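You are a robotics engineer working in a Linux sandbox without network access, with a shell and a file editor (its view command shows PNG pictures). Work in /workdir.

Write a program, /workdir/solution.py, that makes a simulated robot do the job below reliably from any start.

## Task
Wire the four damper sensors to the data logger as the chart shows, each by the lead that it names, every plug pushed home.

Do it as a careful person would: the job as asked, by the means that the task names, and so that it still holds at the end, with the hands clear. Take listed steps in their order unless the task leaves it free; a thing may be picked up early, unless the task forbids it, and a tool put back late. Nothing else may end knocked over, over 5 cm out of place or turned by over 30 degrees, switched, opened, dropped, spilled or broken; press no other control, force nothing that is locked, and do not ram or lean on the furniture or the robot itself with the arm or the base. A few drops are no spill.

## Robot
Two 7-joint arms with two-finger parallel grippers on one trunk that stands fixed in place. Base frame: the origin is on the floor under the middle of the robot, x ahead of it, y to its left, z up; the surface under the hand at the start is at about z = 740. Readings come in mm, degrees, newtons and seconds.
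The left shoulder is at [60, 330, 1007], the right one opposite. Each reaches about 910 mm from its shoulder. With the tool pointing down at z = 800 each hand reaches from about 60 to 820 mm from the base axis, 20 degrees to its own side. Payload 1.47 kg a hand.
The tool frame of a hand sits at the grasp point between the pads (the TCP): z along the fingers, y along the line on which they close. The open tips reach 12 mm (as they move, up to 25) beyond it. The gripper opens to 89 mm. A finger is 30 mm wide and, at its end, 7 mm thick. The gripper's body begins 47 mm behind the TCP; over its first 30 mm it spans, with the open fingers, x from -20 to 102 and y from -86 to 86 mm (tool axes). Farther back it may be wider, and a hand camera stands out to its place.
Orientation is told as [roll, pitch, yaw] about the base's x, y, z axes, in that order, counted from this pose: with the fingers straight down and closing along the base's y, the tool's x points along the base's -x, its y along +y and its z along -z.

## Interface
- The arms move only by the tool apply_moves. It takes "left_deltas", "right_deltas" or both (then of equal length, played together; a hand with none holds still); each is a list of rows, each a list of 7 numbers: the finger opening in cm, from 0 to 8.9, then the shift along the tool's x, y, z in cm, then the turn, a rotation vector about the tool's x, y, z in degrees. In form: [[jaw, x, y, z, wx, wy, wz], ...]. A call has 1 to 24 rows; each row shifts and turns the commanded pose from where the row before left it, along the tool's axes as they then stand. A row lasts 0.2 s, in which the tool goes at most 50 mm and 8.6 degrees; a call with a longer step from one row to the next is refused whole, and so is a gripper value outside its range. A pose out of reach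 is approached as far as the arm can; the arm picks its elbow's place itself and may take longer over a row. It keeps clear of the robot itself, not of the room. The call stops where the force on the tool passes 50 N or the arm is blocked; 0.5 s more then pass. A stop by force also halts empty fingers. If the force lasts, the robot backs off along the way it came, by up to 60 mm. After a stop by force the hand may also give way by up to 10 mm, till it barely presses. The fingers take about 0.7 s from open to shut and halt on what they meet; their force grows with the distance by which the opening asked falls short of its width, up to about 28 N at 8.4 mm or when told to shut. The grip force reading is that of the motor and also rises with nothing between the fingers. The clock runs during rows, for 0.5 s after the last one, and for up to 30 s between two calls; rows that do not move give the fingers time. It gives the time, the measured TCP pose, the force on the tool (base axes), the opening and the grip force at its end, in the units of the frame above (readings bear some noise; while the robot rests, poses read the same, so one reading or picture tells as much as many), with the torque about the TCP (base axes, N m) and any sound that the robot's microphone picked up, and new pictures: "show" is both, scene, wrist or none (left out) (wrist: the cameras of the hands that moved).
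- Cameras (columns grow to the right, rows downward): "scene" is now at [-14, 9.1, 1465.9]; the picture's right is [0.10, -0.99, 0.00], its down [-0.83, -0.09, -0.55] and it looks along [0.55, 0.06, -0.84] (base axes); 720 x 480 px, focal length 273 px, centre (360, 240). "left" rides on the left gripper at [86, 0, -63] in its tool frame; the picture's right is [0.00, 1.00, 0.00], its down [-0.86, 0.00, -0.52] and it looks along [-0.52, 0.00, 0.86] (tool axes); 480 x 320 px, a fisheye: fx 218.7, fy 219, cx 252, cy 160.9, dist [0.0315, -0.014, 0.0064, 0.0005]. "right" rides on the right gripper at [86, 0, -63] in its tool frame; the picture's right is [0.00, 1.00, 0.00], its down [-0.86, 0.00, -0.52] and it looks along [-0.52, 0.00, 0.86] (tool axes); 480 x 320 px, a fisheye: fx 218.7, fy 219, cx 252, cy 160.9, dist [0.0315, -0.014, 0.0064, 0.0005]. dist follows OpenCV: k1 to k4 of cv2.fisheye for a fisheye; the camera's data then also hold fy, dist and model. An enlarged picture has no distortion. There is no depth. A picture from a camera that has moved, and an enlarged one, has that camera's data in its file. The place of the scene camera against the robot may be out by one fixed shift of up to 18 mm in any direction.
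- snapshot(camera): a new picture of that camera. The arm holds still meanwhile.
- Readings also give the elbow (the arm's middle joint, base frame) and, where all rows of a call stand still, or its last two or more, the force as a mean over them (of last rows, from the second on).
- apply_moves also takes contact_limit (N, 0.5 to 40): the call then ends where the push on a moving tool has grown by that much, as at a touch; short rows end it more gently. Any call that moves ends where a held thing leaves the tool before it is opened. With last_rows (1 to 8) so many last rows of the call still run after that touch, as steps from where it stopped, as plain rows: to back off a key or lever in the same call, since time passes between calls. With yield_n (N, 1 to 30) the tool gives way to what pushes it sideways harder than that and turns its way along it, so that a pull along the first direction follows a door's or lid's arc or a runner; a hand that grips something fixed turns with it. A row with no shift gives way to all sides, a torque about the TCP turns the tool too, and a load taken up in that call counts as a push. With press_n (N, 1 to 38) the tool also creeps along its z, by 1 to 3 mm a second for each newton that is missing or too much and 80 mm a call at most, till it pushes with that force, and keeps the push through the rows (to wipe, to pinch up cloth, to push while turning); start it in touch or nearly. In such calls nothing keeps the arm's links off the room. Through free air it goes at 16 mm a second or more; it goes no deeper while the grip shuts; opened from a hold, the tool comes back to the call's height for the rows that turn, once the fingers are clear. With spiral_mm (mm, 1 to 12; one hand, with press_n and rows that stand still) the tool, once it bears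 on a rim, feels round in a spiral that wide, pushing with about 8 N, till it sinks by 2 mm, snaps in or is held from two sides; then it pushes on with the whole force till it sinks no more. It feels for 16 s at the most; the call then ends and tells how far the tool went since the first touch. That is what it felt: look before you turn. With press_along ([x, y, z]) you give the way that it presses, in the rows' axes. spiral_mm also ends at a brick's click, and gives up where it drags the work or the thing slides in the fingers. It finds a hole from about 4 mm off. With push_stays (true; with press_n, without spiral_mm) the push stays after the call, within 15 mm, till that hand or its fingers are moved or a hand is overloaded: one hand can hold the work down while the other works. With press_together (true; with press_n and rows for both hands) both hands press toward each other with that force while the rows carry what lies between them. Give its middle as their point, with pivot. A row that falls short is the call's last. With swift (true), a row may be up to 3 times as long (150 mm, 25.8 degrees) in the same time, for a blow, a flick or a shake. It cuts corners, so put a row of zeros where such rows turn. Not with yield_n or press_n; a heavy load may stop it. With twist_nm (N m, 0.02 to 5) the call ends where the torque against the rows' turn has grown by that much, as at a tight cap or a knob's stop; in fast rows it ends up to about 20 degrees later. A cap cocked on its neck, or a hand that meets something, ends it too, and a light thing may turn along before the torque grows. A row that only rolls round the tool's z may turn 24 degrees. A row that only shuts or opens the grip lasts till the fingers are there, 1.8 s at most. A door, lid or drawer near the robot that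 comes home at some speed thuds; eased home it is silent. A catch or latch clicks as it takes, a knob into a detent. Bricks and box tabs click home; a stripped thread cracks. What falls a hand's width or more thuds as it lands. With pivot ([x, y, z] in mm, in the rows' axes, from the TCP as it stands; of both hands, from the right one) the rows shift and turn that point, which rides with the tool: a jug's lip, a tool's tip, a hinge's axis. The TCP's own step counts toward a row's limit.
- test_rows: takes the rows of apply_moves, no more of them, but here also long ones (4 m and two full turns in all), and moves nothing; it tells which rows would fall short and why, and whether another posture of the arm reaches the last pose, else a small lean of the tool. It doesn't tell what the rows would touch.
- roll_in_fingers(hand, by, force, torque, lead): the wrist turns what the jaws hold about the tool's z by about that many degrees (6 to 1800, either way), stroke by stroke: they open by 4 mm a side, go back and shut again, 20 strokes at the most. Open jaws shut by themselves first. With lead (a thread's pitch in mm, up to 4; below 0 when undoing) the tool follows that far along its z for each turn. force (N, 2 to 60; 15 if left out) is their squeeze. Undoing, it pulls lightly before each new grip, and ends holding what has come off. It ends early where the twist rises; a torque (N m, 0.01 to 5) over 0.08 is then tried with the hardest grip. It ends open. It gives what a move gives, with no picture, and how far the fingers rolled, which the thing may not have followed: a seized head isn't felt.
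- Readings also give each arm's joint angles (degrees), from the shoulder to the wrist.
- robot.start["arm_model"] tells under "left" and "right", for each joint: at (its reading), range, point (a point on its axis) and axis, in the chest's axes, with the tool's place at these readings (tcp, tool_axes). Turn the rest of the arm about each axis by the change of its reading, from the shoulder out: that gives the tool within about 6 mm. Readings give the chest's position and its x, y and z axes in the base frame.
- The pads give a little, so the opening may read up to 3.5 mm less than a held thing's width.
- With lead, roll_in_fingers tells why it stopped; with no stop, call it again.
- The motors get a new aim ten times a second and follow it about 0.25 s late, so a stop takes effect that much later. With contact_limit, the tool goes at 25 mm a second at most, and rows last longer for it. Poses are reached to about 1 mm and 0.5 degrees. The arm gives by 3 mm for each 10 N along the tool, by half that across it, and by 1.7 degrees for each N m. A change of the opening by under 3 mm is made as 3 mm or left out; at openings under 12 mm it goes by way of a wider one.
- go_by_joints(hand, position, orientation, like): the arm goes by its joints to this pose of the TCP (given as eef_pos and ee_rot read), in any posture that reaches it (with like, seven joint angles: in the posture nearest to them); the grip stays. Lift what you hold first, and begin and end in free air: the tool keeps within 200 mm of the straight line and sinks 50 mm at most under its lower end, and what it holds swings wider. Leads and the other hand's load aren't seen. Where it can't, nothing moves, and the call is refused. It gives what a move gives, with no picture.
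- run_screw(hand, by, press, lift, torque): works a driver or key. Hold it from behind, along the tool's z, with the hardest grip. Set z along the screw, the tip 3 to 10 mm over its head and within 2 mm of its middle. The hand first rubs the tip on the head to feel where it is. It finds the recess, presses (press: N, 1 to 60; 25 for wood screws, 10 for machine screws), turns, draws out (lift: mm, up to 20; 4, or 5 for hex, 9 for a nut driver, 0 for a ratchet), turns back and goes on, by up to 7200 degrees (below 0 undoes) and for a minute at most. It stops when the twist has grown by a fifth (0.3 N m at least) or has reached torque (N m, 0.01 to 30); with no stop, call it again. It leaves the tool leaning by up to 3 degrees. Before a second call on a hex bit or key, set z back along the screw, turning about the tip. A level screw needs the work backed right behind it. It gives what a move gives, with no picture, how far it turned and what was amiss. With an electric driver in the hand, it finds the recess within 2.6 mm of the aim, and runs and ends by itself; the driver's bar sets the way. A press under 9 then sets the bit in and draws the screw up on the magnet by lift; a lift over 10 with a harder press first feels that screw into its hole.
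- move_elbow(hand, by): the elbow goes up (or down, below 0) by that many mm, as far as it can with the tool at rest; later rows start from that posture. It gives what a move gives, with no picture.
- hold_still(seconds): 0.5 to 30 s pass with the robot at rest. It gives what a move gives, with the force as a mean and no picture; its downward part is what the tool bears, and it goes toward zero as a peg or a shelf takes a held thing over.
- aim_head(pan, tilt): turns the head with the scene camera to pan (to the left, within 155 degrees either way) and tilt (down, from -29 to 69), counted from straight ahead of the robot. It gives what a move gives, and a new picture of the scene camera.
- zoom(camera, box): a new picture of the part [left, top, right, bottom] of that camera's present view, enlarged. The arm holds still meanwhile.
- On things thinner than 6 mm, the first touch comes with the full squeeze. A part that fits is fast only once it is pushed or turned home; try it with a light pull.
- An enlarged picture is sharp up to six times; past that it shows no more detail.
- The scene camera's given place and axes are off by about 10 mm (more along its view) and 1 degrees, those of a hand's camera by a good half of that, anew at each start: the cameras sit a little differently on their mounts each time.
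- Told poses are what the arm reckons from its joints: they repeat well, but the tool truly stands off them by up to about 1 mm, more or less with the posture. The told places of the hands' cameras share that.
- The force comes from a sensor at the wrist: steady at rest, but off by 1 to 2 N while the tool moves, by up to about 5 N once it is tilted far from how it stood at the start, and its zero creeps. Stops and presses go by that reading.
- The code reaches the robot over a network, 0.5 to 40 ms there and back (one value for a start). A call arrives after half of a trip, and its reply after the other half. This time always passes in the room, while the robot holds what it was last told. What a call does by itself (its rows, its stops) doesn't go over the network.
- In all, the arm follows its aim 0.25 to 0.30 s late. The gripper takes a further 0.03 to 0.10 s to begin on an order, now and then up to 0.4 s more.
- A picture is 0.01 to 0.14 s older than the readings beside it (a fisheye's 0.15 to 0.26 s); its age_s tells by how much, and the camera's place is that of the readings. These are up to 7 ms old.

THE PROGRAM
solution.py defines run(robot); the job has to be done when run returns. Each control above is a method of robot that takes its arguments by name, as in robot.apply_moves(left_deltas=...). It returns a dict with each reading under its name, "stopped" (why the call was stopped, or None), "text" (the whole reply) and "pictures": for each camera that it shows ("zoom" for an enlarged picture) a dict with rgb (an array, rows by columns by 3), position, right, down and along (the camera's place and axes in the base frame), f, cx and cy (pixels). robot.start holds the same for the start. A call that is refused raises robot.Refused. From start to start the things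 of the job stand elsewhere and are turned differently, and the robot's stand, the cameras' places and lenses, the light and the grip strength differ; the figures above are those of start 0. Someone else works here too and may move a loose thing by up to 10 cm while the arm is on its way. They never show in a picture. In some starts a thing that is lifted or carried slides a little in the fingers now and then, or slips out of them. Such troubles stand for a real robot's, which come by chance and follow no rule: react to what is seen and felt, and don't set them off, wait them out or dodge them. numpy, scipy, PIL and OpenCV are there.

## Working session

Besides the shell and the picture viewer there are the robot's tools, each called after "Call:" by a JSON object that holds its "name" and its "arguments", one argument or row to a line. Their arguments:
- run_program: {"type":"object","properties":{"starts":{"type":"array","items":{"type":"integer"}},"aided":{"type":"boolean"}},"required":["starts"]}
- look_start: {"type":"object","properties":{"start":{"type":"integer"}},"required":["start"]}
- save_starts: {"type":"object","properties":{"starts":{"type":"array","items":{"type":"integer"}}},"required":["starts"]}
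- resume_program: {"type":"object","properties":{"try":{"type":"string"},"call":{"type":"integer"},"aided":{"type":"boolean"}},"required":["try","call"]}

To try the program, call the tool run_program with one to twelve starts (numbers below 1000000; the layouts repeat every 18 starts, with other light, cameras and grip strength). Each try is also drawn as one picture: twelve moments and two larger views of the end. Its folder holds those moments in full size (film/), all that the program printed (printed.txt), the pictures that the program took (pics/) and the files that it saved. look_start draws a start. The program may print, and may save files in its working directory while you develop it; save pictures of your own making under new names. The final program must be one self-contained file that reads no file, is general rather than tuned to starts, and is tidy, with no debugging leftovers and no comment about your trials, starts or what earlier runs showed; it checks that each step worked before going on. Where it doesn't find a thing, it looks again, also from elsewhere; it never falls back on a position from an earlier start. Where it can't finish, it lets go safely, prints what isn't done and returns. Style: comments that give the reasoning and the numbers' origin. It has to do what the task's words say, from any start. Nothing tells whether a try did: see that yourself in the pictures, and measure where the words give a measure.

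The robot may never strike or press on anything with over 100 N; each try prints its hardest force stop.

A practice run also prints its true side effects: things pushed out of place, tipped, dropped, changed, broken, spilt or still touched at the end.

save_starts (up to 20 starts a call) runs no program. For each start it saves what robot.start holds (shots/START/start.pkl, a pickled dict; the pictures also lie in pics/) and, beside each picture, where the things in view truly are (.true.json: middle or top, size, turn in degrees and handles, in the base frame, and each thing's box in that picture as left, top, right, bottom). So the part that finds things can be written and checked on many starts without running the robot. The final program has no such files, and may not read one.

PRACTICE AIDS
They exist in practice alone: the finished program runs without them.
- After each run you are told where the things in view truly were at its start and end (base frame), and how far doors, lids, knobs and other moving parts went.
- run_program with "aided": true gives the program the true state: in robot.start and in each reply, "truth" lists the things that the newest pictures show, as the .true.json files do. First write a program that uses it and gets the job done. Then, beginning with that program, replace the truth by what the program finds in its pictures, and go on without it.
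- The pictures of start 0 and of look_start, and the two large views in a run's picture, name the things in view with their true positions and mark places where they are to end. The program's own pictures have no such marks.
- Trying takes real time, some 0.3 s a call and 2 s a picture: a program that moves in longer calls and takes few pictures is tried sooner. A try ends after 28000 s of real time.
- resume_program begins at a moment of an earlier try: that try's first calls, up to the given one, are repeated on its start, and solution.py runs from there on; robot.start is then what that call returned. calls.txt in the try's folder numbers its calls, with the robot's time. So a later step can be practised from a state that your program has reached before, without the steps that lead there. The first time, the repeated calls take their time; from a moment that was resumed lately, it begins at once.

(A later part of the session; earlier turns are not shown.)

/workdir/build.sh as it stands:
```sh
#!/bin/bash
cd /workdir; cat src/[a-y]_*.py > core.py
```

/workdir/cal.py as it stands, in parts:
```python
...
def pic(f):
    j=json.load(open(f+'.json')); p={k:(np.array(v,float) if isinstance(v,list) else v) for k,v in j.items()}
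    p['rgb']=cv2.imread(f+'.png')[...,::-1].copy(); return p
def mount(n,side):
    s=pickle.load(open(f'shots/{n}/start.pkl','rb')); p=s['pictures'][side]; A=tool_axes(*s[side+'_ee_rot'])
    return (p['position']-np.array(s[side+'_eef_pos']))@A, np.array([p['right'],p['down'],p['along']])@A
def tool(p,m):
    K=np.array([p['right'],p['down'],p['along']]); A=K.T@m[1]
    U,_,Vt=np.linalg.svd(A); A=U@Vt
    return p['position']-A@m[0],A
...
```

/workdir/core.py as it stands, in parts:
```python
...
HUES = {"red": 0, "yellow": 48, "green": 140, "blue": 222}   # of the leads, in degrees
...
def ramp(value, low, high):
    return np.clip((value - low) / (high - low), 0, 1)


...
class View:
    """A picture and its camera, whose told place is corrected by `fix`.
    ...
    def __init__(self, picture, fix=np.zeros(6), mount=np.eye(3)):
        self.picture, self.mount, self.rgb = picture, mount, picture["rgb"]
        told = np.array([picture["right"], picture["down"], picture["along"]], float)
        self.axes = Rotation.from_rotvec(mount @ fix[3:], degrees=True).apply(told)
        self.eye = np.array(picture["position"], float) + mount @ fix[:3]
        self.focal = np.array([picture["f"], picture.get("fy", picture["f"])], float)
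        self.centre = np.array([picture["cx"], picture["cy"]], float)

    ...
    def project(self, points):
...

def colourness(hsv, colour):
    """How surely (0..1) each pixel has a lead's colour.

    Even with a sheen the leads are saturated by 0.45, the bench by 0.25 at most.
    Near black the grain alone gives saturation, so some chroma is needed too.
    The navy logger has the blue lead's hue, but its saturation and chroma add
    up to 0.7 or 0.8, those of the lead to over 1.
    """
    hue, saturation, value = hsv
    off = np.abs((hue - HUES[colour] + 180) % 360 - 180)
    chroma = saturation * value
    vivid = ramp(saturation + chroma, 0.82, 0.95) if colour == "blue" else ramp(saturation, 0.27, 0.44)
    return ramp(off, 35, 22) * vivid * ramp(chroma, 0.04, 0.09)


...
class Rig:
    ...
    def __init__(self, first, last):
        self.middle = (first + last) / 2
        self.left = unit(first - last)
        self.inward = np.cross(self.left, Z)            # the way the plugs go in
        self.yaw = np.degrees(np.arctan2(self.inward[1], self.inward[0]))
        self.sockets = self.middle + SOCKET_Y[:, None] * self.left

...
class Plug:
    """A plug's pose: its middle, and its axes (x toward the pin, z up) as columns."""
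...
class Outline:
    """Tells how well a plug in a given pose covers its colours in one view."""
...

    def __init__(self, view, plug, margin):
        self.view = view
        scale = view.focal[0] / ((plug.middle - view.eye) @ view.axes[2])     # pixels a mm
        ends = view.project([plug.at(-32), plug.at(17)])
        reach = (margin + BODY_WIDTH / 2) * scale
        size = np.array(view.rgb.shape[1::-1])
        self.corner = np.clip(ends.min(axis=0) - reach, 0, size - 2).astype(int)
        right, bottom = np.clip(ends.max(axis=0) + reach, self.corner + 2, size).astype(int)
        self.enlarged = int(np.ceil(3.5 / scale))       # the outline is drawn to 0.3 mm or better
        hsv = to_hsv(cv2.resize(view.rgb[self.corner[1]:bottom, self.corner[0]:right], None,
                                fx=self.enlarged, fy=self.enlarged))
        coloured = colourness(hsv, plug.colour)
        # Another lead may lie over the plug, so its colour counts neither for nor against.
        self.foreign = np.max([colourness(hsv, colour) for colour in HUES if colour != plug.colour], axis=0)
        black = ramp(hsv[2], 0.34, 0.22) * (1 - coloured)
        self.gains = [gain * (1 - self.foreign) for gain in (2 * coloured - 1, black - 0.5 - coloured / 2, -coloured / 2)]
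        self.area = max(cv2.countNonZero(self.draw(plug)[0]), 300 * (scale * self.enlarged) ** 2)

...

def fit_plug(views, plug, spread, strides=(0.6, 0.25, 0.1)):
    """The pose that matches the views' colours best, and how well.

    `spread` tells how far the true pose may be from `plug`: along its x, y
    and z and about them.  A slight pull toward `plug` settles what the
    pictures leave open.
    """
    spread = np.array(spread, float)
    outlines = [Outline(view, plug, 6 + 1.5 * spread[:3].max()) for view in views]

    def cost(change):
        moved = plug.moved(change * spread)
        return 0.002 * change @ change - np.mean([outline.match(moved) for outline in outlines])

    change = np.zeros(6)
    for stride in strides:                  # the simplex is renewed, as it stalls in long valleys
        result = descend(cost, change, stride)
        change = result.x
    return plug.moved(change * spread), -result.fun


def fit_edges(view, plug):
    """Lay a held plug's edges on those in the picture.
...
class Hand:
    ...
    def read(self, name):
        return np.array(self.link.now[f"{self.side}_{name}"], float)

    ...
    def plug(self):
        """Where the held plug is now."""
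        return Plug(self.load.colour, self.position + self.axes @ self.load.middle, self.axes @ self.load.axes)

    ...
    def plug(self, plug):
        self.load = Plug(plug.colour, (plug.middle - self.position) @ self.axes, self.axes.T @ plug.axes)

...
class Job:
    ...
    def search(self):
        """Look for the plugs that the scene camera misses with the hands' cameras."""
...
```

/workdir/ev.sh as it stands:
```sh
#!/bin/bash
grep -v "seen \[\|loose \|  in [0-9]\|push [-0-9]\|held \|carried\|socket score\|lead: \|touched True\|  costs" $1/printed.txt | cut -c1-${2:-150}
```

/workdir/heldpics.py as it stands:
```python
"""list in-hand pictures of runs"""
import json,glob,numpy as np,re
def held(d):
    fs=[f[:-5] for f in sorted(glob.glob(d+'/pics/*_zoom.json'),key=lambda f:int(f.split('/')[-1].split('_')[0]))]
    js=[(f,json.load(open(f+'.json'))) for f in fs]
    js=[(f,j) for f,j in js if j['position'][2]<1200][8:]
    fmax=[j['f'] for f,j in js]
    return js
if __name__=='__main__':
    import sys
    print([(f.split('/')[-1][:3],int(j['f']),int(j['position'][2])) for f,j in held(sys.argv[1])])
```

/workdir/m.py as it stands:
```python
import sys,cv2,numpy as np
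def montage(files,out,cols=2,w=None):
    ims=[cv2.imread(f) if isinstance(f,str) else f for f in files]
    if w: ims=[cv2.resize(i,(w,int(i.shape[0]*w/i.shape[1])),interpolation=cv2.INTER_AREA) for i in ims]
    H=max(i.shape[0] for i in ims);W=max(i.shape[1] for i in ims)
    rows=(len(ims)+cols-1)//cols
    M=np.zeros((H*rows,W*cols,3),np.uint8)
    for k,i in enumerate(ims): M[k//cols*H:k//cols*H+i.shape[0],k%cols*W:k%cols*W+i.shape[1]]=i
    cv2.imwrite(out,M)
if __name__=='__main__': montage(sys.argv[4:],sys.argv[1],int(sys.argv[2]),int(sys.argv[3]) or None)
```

View /workdir/v/a.png

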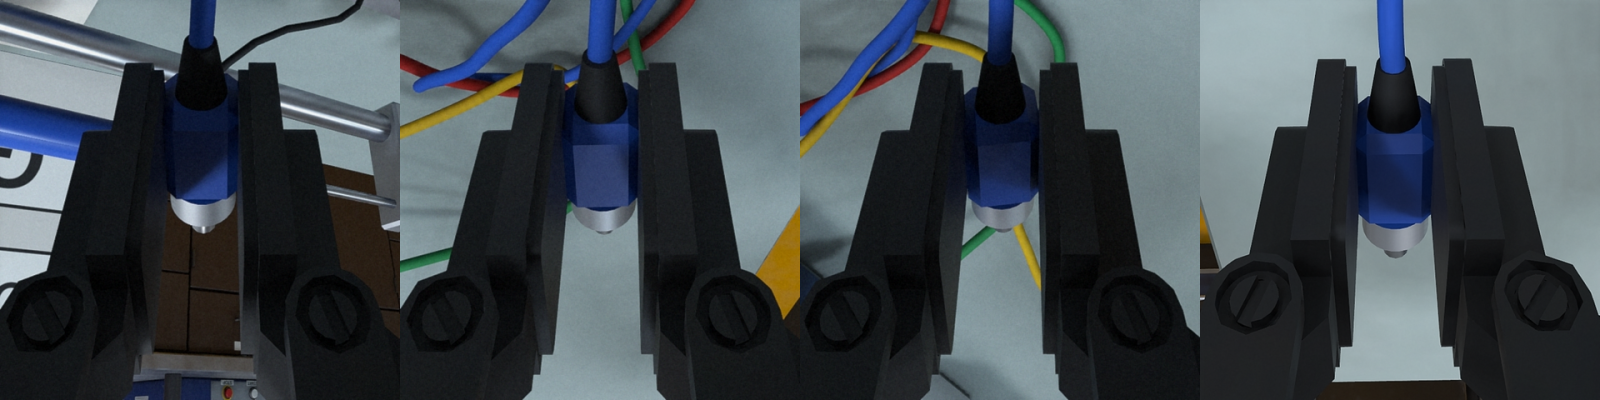

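```bash
cd /workdir; python3 - <<'E'
import re
p='src/a_head.py'; s=open(p).read()
s=s.replace('''def colourness(hsv, colour):
    """How surely (0..1) each pixel has a lead's colour.

    Even with a sheen the leads are saturated by 0.45, the bench by 0.25 at most.
    Near black the grain alone gives saturation, so some chroma is needed too.
    The navy logger has the blue lead's hue, but its saturation and chroma add
    up to 0.7 or 0.8, those of the lead to over 1.
    """
    hue, saturation, value = hsv
    off = np.abs((hue - HUES[colour] + 180) % 360 - 180)
    chroma = saturation * value
    vivid = ramp(saturation + chroma, 0.82, 0.95) if colour == "blue" else ramp(saturation, 0.27, 0.44)
    return ramp(off, 35, 22) * vivid * ramp(chroma, 0.04, 0.09)
''','''def colourness(hsv, colour, shaded=False):
    """How surely (0..1) each pixel has a lead's colour.

    Even with a sheen the leads are saturated by 0.45, the bench by 0.25 at most.
    Near black the grain alone gives saturation, so some chroma is needed too.
    The navy logger has the blue lead's hue, but its saturation and chroma add
    up to 0.7 or 0.8, those of the lead to over 1, unless it is `shaded`.
    """
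    hue, saturation, value = hsv
    off = np.abs((hue - HUES[colour] + 180) % 360 - 180)
    chroma = saturation * value
    vivid = ramp(saturation + chroma, 0.82, 0.95) if colour == "blue" and not shaded else ramp(saturation, 0.27, 0.44)
    return ramp(off, 35, 22) * vivid * ramp(chroma, 0.04, 0.09)
''')
open(p,'w').write(s)
p='src/c_plug.py'; s=open(p).read()
s=s.replace("def __init__(self, view, plug, margin):","def __init__(self, view, plug, margin, shaded=False):")
s=s.replace("coloured = colourness(hsv, plug.colour)\n","coloured = colourness(hsv, plug.colour, shaded)\n")
s=s.replace("def fit_plug(views, plug, spread, strides=(0.6, 0.25, 0.1)):","def fit_plug(views, plug, spread, strides=(0.6, 0.25, 0.1), shaded=False):")
s=s.replace("Outline(view, plug, 6 + 1.5 * spread[:3].max())","Outline(view, plug, 6 + 1.5 * spread[:3].max(), shaded)")
open(p,'w').write(s)
E
./build.sh
cat > t9.py <<'E'
"""in-hand fits on saved runs"""
import sys,re,json
from cal import *
from core import *
from heldpics import held
from m import montage
def cases(d):
    n=int(d.split('start')[1])%18
    t=open(d+'/printed.txt').read()
    fix={s:np.array([float(x) for x in re.search(s+r' fix \[(.*?)\]',t)[1].split()]) for s in ('left','right')}
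    cols=re.findall(r'held .*?(red|green|blue|yellow) \[',t)
    H=held(d); from collections import Counter
    fs=[int(j['f']) for f,j in H]; c=Counter(fs); big=[f for f in c if f>=max(k for k in c if c[k]>2)-70 and c[f]>2 and f>640]
    H=[(f,j) for f,j in H if int(j['f']) in big]
    if len(H)!=len(cols): H=[(f,j) for f,j in H if int(j['f']) in sorted(big)[-2:]]
    assert len(H)==len(cols),(len(H),len(cols),big)
    for (f,j),col in zip(H,cols):
        p=pic(f); best=None
        for side in ('left','right'):
            P,A=tool(p,mount(n,side)); v=View(p,fix[side],A)
            e=np.linalg.norm(v.project(P+A@[-10,0,19])-np.array(p['rgb'].shape[1::-1])/2)
            if best is None or e<best[0]: best=(e,P,A,v)
        yield f,col,best
if __name__=='__main__':
  for d in sys.argv[1:]:
    for f,col,(e,P,A,v) in cases(d):
        if col!='blue': continue
        g=Plug(col,P+A@[-7,0,19],A@np.diag([-1.,1,-1])); out=[]
        for sh in (False,True):
            a,m=fit_plug([v],g,(5,.5,3,1,10,1),shaded=sh); b=fit_edges(v,a)
            out.append('%.2f %s %.1f -> %s %.1f'%(m,(a.middle-P)@A,a.pitch,(b.middle-P)@A,b.pitch))
        print(f[-20:],col,'%.0f'%e,' | '.join(out))
E
python3 t9.py runs/014_start{0,4,8,17}
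```

```text
start0/pics/131_zoom blue 31 0.21 [-6.58  0.03 22.45] -25.2 -> [-5.78 -0.51 22.43] -23.0 | 0.99 [-3.45 -0.34 19.99] -23.0 -> [-5.09 -0.37 21.88] -22.6
start0/pics/328_zoom blue 27 0.69 [-10.69  -0.46  21.34] -1.3 -> [-9.16 -0.31 20.14] -0.6 | 1.07 [-8.42 -0.4  19.22] -1.5 -> [-9.36 -0.28 20.31] -0.6
start0/pics/333_zoom blue 27 0.67 [-8.77 -0.23 19.33] -2.5 -> [-8.29 -0.31 19.44] -0.3 | 1.00 [-7.17 -0.21 17.9 ] -1.8 -> [-7.62 -0.33 18.92] 0.2
start0/pics/347_zoom blue 27 0.74 [-7.62 -0.25 18.45] -1.2 -> [-7.63 -0.24 18.93] 0.4 | 1.09 [-4.42 -0.29 12.42] -10.5 -> [-6.86 -0.45 14.14] -11.9
start0/pics/439_zoom blue 31 0.17 [-6.48 -0.14 22.09] 3.6 -> [-6.58 -0.42 21.2 ] 1.9 | 1.04 [-6.76 -0.28 21.02] 0.4 -> [-6.31 -0.41 21.  ] 1.9
start0/pics/468_zoom blue 31 0.12 [-12.68  -0.32  25.5 ] -2.6 -> [-10.01  -0.76  24.15] 1.0 | 0.85 [-8.06 -0.2  22.12] 0.6 -> [-9.32 -0.72 23.63] 1.5
start4/pics/103_zoom blue 26 0.76 [-11.74   0.08  23.57] -4.7 -> [-8.97 -0.13 21.6 ] -1.4 | 1.09 [-5.99 -0.02 18.53] -2.5 -> [-8.24 -0.12 21.02] -0.9
start4/pics/109_zoom blue 26 0.81 [-9.64  0.21 22.53] -1.5 -> [-9.32 -0.08 22.62] -0.0 | 0.98 [-5.3   0.03 18.39] -1.3 -> [-7.97 -0.22 21.51] 0.7
start4/pics/121_zoom blue 26 0.79 [-9.23  0.06 22.  ] -2.7 -> [-8.64 -0.04 21.96] -0.8 | 1.05 [-2.01  0.05 12.21] -11.9 -> [-6.46  0.6  15.92] -12.9
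start4/pics/353_zoom blue 27 0.35 [-9.36  0.06 21.4 ] -4.0 -> [-6.91 -0.01 19.83] -1.6 | 1.03 [-6.07 -0.07 18.94] -2.1 -> [-7.17 -0.04 20.05] -1.7
start4/pics/359_zoom blue 27 0.25 [-6.56 -0.19 19.1 ] -2.3 -> [-6.42 -0.09 19.4 ] -1.5 | 0.81 [-6.05 -0.16 18.52] -2.6 -> [-6.38 -0.08 19.37] -1.4
start4/pics/372_zoom blue 27 0.29 [-10.3   -0.3   21.75] -6.5 -> [-6.3  -0.19 19.36] -1.1 | 0.87 [-6.12 -0.13 18.62] -3.0 -> [-6.61 -0.18 19.58] -1.3
start8/pics/158_zoom blue 37 0.53 [-10.34   0.13  20.41] -2.7 -> [-8.31  0.46 19.06] -0.7 | 1.06 [-8.41  0.15 18.94] -1.8 -> [-8.44  0.44 19.13] -0.8
start8/pics/164_zoom blue 37 0.47 [-8.97  0.25 19.17] -3.1 -> [-8.65  0.53 19.23] -1.5 | 0.77 [-8.25  0.3  18.66] -2.3 -> [-8.23  0.58 18.92] -1.2
start8/pics/177_zoom blue 37 0.47 [-8.09  0.37 18.59] -1.7 -> [-8.42  0.46 19.08] -0.9 | 0.83 [-8.11  0.3  18.57] -1.9 -> [-8.39  0.46 19.07] -0.9
start8/pics/242_zoom blue 28 0.41 [-11.18  -1.    26.25] -5.8 -> [-6.57 -0.25 22.98] -0.8 | 0.91 [-4.52 -1.09 20.61] -2.5 -> [-6.1  -0.17 22.61] -0.5
start8/pics/247_zoom blue 28 0.81 [-5.5   0.05 21.59] -1.9 -> [-5.36 -0.2  22.  ] -0.2 | 0.98 [-0.27 -0.68 16.89] -0.1 -> [-4.71 -0.2  21.48] 0.3
start8/pics/261_zoom blue 28 0.83 [-2.51  0.29 21.33] -3.7 -> [-2.27 -0.16 21.7 ] -1.5 | 1.09 [-0.3  -0.13 16.18] -13.4 -> [-2.82  0.85 17.37] -16.9
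tart17/pics/147_zoom blue 30 0.50 [-7.1   0.14 20.43] -1.6 -> [-6.97 -0.18 20.63] -0.4 | 1.07 [-5.32  0.17 18.63] -2.2 -> [-6.65 -0.2  20.36] -0.1
tart17/pics/153_zoom blue 30 0.90 [-6.25  0.29 19.55] -1.3 -> [-6.62  0.01 20.3 ] -0.0 | 1.03 [-1.37  0.36 14.91] -0.0 -> [-5.89 -0.09 19.68] 0.6
tart17/pics/165_zoom blue 30 0.88 [-7.78  0.42 20.56] -3.8 -> [-6.9   0.08 20.53] -0.5 | 1.12 [-0.71  0.39 10.29] -12.9 -> [-3.39  1.01 13.09] -11.9
tart17/pics/285_zoom blue 34 0.52 [-10.84  -0.14  22.1 ] -3.7 -> [-8.2   0.24 20.43] -1.4 | 1.09 [-6.41  0.09 18.67] -2.0 -> [-8.06  0.24 20.34] -1.3
tart17/pics/291_zoom blue 34 0.67 [-9.09  0.09 20.78] -3.1 -> [-8.93  0.27 20.84] -1.9 | 1.03 [-5.66  0.17 18.25] -0.8 -> [-7.16  0.25 19.57] -1.0
tart17/pics/306_zoom blue 34 0.62 [-9.66  0.17 21.19] -4.2 -> [-8.85  0.26 20.74] -2.8 | 0.99 [-5.93  0.2  18.31] -2.9 -> [-7.56  0.22 19.83] -2.1
```

```bash
cd /workdir; python3 - <<'E'
p='src/a_head.py'; s=open(p).read()
s=s.replace('''    up to 0.7 or 0.8, those of the lead to over 1, unless it is `shaded`.
''','''    up to 0.7 or 0.8, those of the lead to over 1.  In the fingers' shade the lead
    is as dull as the logger, so there such a blue counts by `doubt`.
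''').replace("def colourness(hsv, colour, shaded=False):","def colourness(hsv, colour, doubt=0.0):")
s=s.replace('''    vivid = ramp(saturation + chroma, 0.82, 0.95) if colour == "blue" and not shaded else ramp(saturation, 0.27, 0.44)
''','''    vivid = ramp(saturation, 0.27, 0.44)
    if colour == "blue":
        vivid = np.maximum(ramp(saturation + chroma, 0.82, 0.95), doubt * vivid)
''')
open(p,'w').write(s)
p='src/c_plug.py'; s=open(p).read()
s=s.replace("shaded=False","doubt=0.0").replace("shaded","doubt")
open(p,'w').write(s)
p='t9.py'; s=open(p).read()
s=s.replace("for sh in (False,True)","for sh in (0,.5,.6)").replace("shaded=sh","doubt=sh").replace("'%.2f %s %.1f -> %s %.1f'%(m,(a.middle-P)@A,a.pitch,(b.middle-P)@A,b.pitch)","'%.2f %.1f>%s %.1f'%(m,a.pitch,((b.middle-P)@A).round(1),b.pitch)")
open(p,'w').write(s)
E
./build.sh; python3 t9.py runs/014_start{0,4,8,17}
```

```text
start0/pics/131_zoom blue 31 0.21 -25.2>[-5.8 -0.5 22.4] -23.0 | 0.54 -24.1>[-5.5 -0.4 22.1] -22.9 | 0.61 -24.8>[-5.3 -0.5 22.1] -22.8
start0/pics/328_zoom blue 27 0.69 -1.3>[-9.2 -0.3 20.1] -0.6 | 0.77 -0.2>[-9.3 -0.3 20.2] -0.6 | 0.82 -1.0>[-9.1 -0.3 20. ] -0.5
start0/pics/333_zoom blue 27 0.67 -2.5>[-8.3 -0.3 19.4] -0.3 | 0.78 -1.8>[-7.9 -0.3 19.2] -0.1 | 0.82 -1.7>[-8.  -0.3 19.2] -0.1
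start0/pics/347_zoom blue 27 0.74 -1.2>[-7.6 -0.2 18.9] 0.4 | 0.83 -2.6>[-7.6 -0.3 18.9] 0.4 | 0.86 -2.7>[-7.6 -0.3 18.9] 0.4
start0/pics/439_zoom blue 31 0.17 3.6>[-6.6 -0.4 21.2] 1.9 | 0.57 0.4>[-5.6 -0.4 20.5] 2.4 | 0.66 0.1>[-5.7 -0.4 20.5] 2.2
start0/pics/468_zoom blue 31 0.12 -2.6>[-10.   -0.8  24.2] 1.0 | 0.40 -0.3>[-10.   -0.8  24.2] 1.0 | 0.48 0.4>[-9.5 -0.7 23.8] 1.3
start4/pics/103_zoom blue 26 0.76 -4.7>[-9.  -0.1 21.6] -1.4 | 0.83 -1.4>[-8.6 -0.1 21.3] -1.1 | 0.86 -1.8>[-8.4 -0.1 21.1] -1.0
start4/pics/109_zoom blue 26 0.81 -1.5>[-9.3 -0.1 22.6] -0.0 | 0.85 -0.3>[-7.9 -0.2 21.5] 0.7 | 0.87 -0.3>[-8.  -0.2 21.5] 0.7
start4/pics/121_zoom blue 26 0.79 -2.7>[-8.6 -0.  22. ] -0.8 | 0.84 -1.3>[-7.9 -0.1 21.3] -0.4 | 0.86 -2.8>[-7.6 -0.1 21.1] -0.1
start4/pics/353_zoom blue 27 0.35 -4.0>[-6.9 -0.  19.8] -1.6 | 0.59 -2.5>[-6.9 -0.1 19.8] -1.7 | 0.66 -2.2>[-7.  -0.1 19.9] -1.5
start4/pics/359_zoom blue 27 0.25 -2.3>[-6.4 -0.1 19.4] -1.5 | 0.45 -2.0>[-6.4 -0.1 19.4] -1.4 | 0.51 -2.3>[-6.3 -0.1 19.3] -1.4
start4/pics/372_zoom blue 27 0.29 -6.5>[-6.3 -0.2 19.4] -1.1 | 0.50 -2.7>[-6.9 -0.1 19.8] -1.5 | 0.56 -1.8>[-6.5 -0.1 19.4] -1.2
start8/pics/158_zoom blue 37 0.53 -2.7>[-8.3  0.5 19.1] -0.7 | 0.65 -1.9>[-8.4  0.4 19.1] -0.7 | 0.71 -1.2>[-8.3  0.4 19.1] -0.7
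start8/pics/164_zoom blue 37 0.47 -3.1>[-8.6  0.5 19.2] -1.5 | 0.57 -2.1>[-8.2  0.5 18.9] -1.2 | 0.60 -1.9>[-8.3  0.6 19. ] -1.2
start8/pics/177_zoom blue 37 0.47 -1.7>[-8.4  0.5 19.1] -0.9 | 0.59 -1.6>[-8.5  0.4 19.2] -1.0 | 0.62 -1.8>[-8.6  0.4 19.2] -1.0
start8/pics/242_zoom blue 28 0.41 -5.8>[-6.6 -0.3 23. ] -0.8 | 0.60 -3.7>[-6.9 -0.2 23.2] -1.1 | 0.65 -2.7>[-6.6 -0.2 23. ] -0.9
start8/pics/247_zoom blue 28 0.81 -1.9>[-5.4 -0.2 22. ] -0.2 | 0.82 -1.3>[-4.6 -0.2 21.4] 0.4 | 0.83 -2.3>[-4.9 -0.2 21.6] 0.1
start8/pics/261_zoom blue 28 0.83 -3.7>[-2.3 -0.2 21.7] -1.5 | 0.86 -5.1>[-1.9 -0.2 21.3] -1.3 | 0.88 -5.8>[-1.9 -0.2 21.3] -1.3
tart17/pics/147_zoom blue 30 0.50 -1.6>[-7.  -0.2 20.6] -0.4 | 0.74 -2.4>[-6.9 -0.2 20.6] -0.3 | 0.80 -2.4>[-6.7 -0.2 20.4] -0.2
tart17/pics/153_zoom blue 30 0.90 -1.3>[-6.6  0.  20.3] -0.0 | 0.92 -1.1>[-6.1 -0.  19.8] 0.4 | 0.94 -0.8>[-6.  -0.  19.8] 0.4
tart17/pics/165_zoom blue 30 0.88 -3.8>[-6.9  0.1 20.5] -0.5 | 0.90 -3.5>[-6.3  0.  20. ] -0.1 | 0.92 -4.4>[-6.3  0.  20. ] -0.2
tart17/pics/285_zoom blue 34 0.52 -3.7>[-8.2  0.2 20.4] -1.4 | 0.74 -1.5>[-8.2  0.2 20.4] -1.4 | 0.79 -1.6>[-8.1  0.2 20.3] -1.3
tart17/pics/291_zoom blue 34 0.67 -3.1>[-8.9  0.3 20.8] -1.9 | 0.77 -1.4>[-7.4  0.2 19.8] -1.2 | 0.81 -1.4>[-7.4  0.2 19.8] -1.1
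tart17/pics/306_zoom blue 34 0.62 -4.2>[-8.9  0.3 20.7] -2.8 | 0.74 -2.4>[-7.8  0.2 20. ] -2.2 | 0.78 -2.1>[-7.7  0.2 19.9] -2.2
```

```bash
cd /workdir; cat grasps.py; for s in 17 8 4; do echo == $s; ./ev.sh runs/014_start$s | grep -v "stereo\|judged\|^  t " | cut -c1-120; done
```

```text
"""top views before each grasp with a non-plain choice or a failure"""
import sys,re,cv2
from heldpics import held
from m import montage
ims=[]
for d in sys.argv[1:]:
    js=[(f,j) for f,j in held(d) if 500<j['f']<650 and j['position'][2]>905]
    L=open(d+'/printed.txt').read().split('\n'); k=-1; last=None
    # inspect pictures come in pairs, except when the first one fails
    tops=[f for (a,ja),(f,j) in zip(js,js[1:]) if int(f.split('/')[-1].split('_')[0])-int(a.split('/')[-1].split('_')[0])<=3 and j['f']>ja['f']]
    for i,l in enumerate(L):
        if l.strip().startswith('stereo'): k+=1
        m=re.search(r'grasp s (\S+) jaw (\S+) sweep \((.*?)\) bite (\S+) in way (\d+) \(plain (\d+)\)',l)
        if m and k<len(tops):
            res=L[i+1].strip()[:22]
            ok=res.startswith('gripped 1') 
            if m[3]!='0, 0' or not ok or int(m[6])>30:
                im=cv2.imread(tops[k]+'.png')[70:420,65:415].copy()
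                for r,t in enumerate((d[5:]+' '+tops[k].split('/')[-1][:3],f's{m[1]} j{m[2]} ({m[3]}) b{m[4]}',res)): cv2.putText(im,t,(3,18+20*r),0,.55,(255,255,255),2)
                ims.append(im)
print(len(ims)); montage(ims[:20],'v/a.png',5,320)
== 17
    left fix [ 2.54  2.08  4.41 -0.41  0.09  0.37]
    right fix [-3.93 -4.31 -1.04 -0.04 -0.07  0.2 ]
    rig [607.4 -49.6 785. ] 0.04 660.1 scene fix [-3.6 27.2 -5.8  0.   0.7 -0.6]
  sliding out green 2
    slide 40 touch -0.7
    slide 27 touch -0.8
  taking yellow 3
    grasp s -7.0 jaw 26.0 sweep (0, 0) bite 6.0 in way 0 (plain 0) lack -42 [  0.  -0. -92.]
    gripped 14.8 bite 5.3 28.0
  taking red 4
    grasp s -7.0 jaw 26.0 sweep (0, 0) bite 6.0 in way 0 (plain 0) lack -83 [ 0. -0. 91.]
    gripped 14.8 bite 5.2 27.9
  taking blue 5
    grasp s -7.0 jaw 26.0 sweep (0, 0) bite 6.0 in way 0 (plain 0) lack -127 [  0.  -0. -74.]
    gripped 14.8 bite 5.8 28.0
  taking red 7
    grasp s -7.0 jaw 26.0 sweep (0, 0) bite 6.0 in way 0 (plain 0) lack -79 [  0.  -0. -31.]
    gripped 14.8 bite 5.6 27.7
  taking green 6
    grasp s -7.0 jaw 26.0 sweep (0, 0) bite 6.0 in way 0 (plain 0) lack -1 [  0.   0. -96.]
    gripped 15.1 bite 6.0 27.8
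  taking green 2
    grasp s -7.0 jaw 19.5 sweep (0, 0) bite 2.7 in way 0 (plain 0) lack -12 [-12.  -0.  75.]
    gripped 16.3 bite 2.1 27.3
  taking blue 1
    grasp s -7.0 jaw 26.0 sweep (0, 0) bite 6.0 in way 0 (plain 0) lack -153 [ 0. -0. 73.]
    gripped 15.1 bite 5.7 27.3
    spiral 4.4 [4.4 0.2 0.5] [ 1.6  5.7 -0.2] time_s: 300.1
left_eef_pos: [581.2, 179.4, 806.8]
left_ee_rot: [1.6, 5.7, -0.2]
left_contact_force: [0.0, -2.2, -0.6]
left_mean force: [-7.39, -1.95, 1.31]
left
  taking yellow 0
    grasp s -7.0 jaw 26.0 sweep (0, 0) bite 6.0 in way 0 (plain 0) lack -20 [ 0. -0. 37.]
    gripped 14.8 bite 6.8 27.4
all four leads are plugged in and pushed home
== 8
    left fix [-1.48  6.49  6.29 -0.47  0.06  0.3 ]
    right fix [-2.72  1.87  1.44 -0.37 -0.02  0.37]
    rig [507.4   0.8 785. ] 0.2 660.8 scene fix [-3.2 -2.7 -0.4 -0.   0.3 -0.7]
  sliding out green 2
    slide 56 touch -0.8
  taking red 4
    grasp s -7.0 jaw 26.0 sweep (0, 0) bite 6.0 in way 0 (plain 0) lack -71 [ 0. -0. 99.]
    gripped 15.1 bite 6.4 27.7
  taking green 2
    grasp s -7.0 jaw 26.0 sweep (0, 0) bite 2.3 in way 16 (plain 16) lack -0 [  0.  -0. 101.]
    gripped 14.9 bite 1.8 27.6
  sliding out green 6
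    slide 51 touch -0.5
  taking blue 1
    grasp s -7.0 jaw 26.0 sweep (0, 0) bite 6.0 in way 0 (plain 0) lack -150 [ 0. -0. 95.]
    gripped 14.9 bite 6.6 28.3
  taking yellow 0
    grasp s -7.0 jaw 26.0 sweep (0, 0) bite 6.0 in way 0 (plain 0) lack -13 [ 0.  0. 88.]
    gripped 15.1 bite 5.3 27.4
  taking yellow 3
    grasp s -7.0 jaw 19.5 sweep (50, 0) bite 2.3 in way 0 (plain 72) lack -68 [  0.  -0. -95.]
    gripped 5.5 bite 2.1 26.2
trying again: the yellow plug is not gripped cleanly
  taking blue 5
    grasp s -7.0 jaw 26.0 sweep (20, 0) bite 2.3 in way 0 (plain 80) lack -95 [  0.  -0. -72.]
    gripped 16.8 bite 3.0 28.0
  taking green 6
    grasp s -11 jaw 19.5 sweep (0, 0) bite 2.7 in way 0 (plain 40) lack -13 [ 12.  -0. -83.]
    gripped 15.6 bite 2.0 28.0
    spiral 4.4 [ 4.4 -0.1 -1.1] [ 1.8  5.  -0.9] time_s: 302.1
left_eef_pos: [250.1, 418.8, 1050.9]
left_ee_rot: [0.3, 0.1, 44.9]
left_contact_force: [0.3, 0.3, -0.1]
left_mean force: [0.21, 0.4, -0.26]
left_f
  taking red 7
    grasp s -7.0 jaw 26.0 sweep (0, 0) bite 6.0 in way 0 (plain 0) lack -7 [  0.  -0. -57.]
    gripped 15.1 bite 6.2 28.1
  taking yellow 3
    grasp s -11 jaw 19.5 sweep (0, 20) bite -0.1 in way 0 (plain 70) lack -3 [  0.   9. -32.]
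    met something [0.1 0.9 0.6] [ 0.  -0.6 10.5]
trying again: something lies in the way of the yellow plug
  taking yellow 3
    grasp s -7.0 jaw 26.0 sweep (0, -20) bite 0.5 in way 2 (plain 164) lack -15 [  0.   7. -42.]
    gripped 15.1 bite 0.5 27.6
all four leads are plugged in and pushed home
== 4
    left fix [ 2.4   2.62 -3.45 -0.12 -0.01  0.06]
    right fix [ 8.07 -1.71 -8.32  0.39  0.01 -0.41]
    rig [611.6  50.2 785. ] 0.28 660.0 scene fix [-1.1 -7.3 10.2 -0.  -0.7  0.6]
  sliding out green 2
    slide 44 touch -0.8
  sliding out blue 1
      miss 3.9 twist 0.6
    slide 57 touch -0.6
  sliding out green 6
    slide 34 touch -0.5
  taking blue 5
    grasp s -7.0 jaw 26.0 sweep (0, 0) bite 6.0 in way 0 (plain 0) lack -19 [  0.  -0. -86.]
    gripped 15.2 bite 6.1 28.1
  sliding out yellow 3
trying again: the fingers did not come down on the yellow plug
  taking red 4
    grasp s -7.0 jaw 26.0 sweep (0, 0) bite 6.0 in way 0 (plain 0) lack -22 [  0.  -0. 102.]
    gripped 15.2 bite 5.9 28.0
  sliding out yellow 3
    slide 44 touch -3.9
  taking green 6
    grasp s -7.0 jaw 26.0 sweep (0, 0) bite 6.0 in way 0 (plain 0) lack -2 [   0.   -0. -101.]
    gripped 14.8 bite 5.5 27.1
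  sliding out blue 1
    slide 32 touch -0.7
  taking yellow 0
    grasp s -7.0 jaw 26.0 sweep (0, 0) bite 6.0 in way 0 (plain 0) lack -60 [ 0. -0. 75.]
    gripped 15.2 bite 6.2 27.8
  taking red 7
    grasp s -7.0 jaw 26.0 sweep (0, 0) bite 6.0 in way 0 (plain 0) lack -45 [  0.  -0. -47.]
    gripped 14.8 bite 5.9 27.9
  taking green 2
    grasp s -7.0 jaw 19.5 sweep (0, 0) bite 6.0 in way 0 (plain 0) lack -2 [ 0. -0. 75.]
    gripped 14.8 bite 5.8 27.6
  taking blue 1
    grasp s -7.0 jaw 19.5 sweep (0, 0) bite 6.0 in way 0 (plain 0) lack -2 [ 0. -0. 70.]
    gripped 15.2 bite 5.8 27.8
  taking yellow 3
    grasp s -7.0 jaw 26.0 sweep (0, -36) bite 2.3 in way 0 (plain 257) lack -81 [  0.   0. -77.]
    gripped 0.0 bite 2.1 22.9
trying again: the yellow plug is not gripped cleanly
  taking yellow 3
    grasp s -11 jaw 26.0 sweep (20, 0) bite 6.0 in way 116 (plain 245) lack -80 [  0.   0. -82.]
    gripped 15.2 bite 5.6 28.0
all four leads are plugged in and pushed home
```

```bash
cd /workdir; python3 - <<'E'
import cv2
from m import montage
L=[(8,k) for k in ('132','142','151','235','340','353')]+[(4,k) for k in ('382','396')]+[(0,k) for k in ('356','386','398','410','433','461','479')]
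ims=[]
for s,k in L:
    im=cv2.imread(f'runs/014_start{s}/pics/{k}_zoom.png'); cv2.putText(im,f'{s} {k}',(3,22),0,.8,(255,255,255),2); ims.append(im)
montage(ims,'v/a.png',5,380)
E
```

```text
(no output)
```

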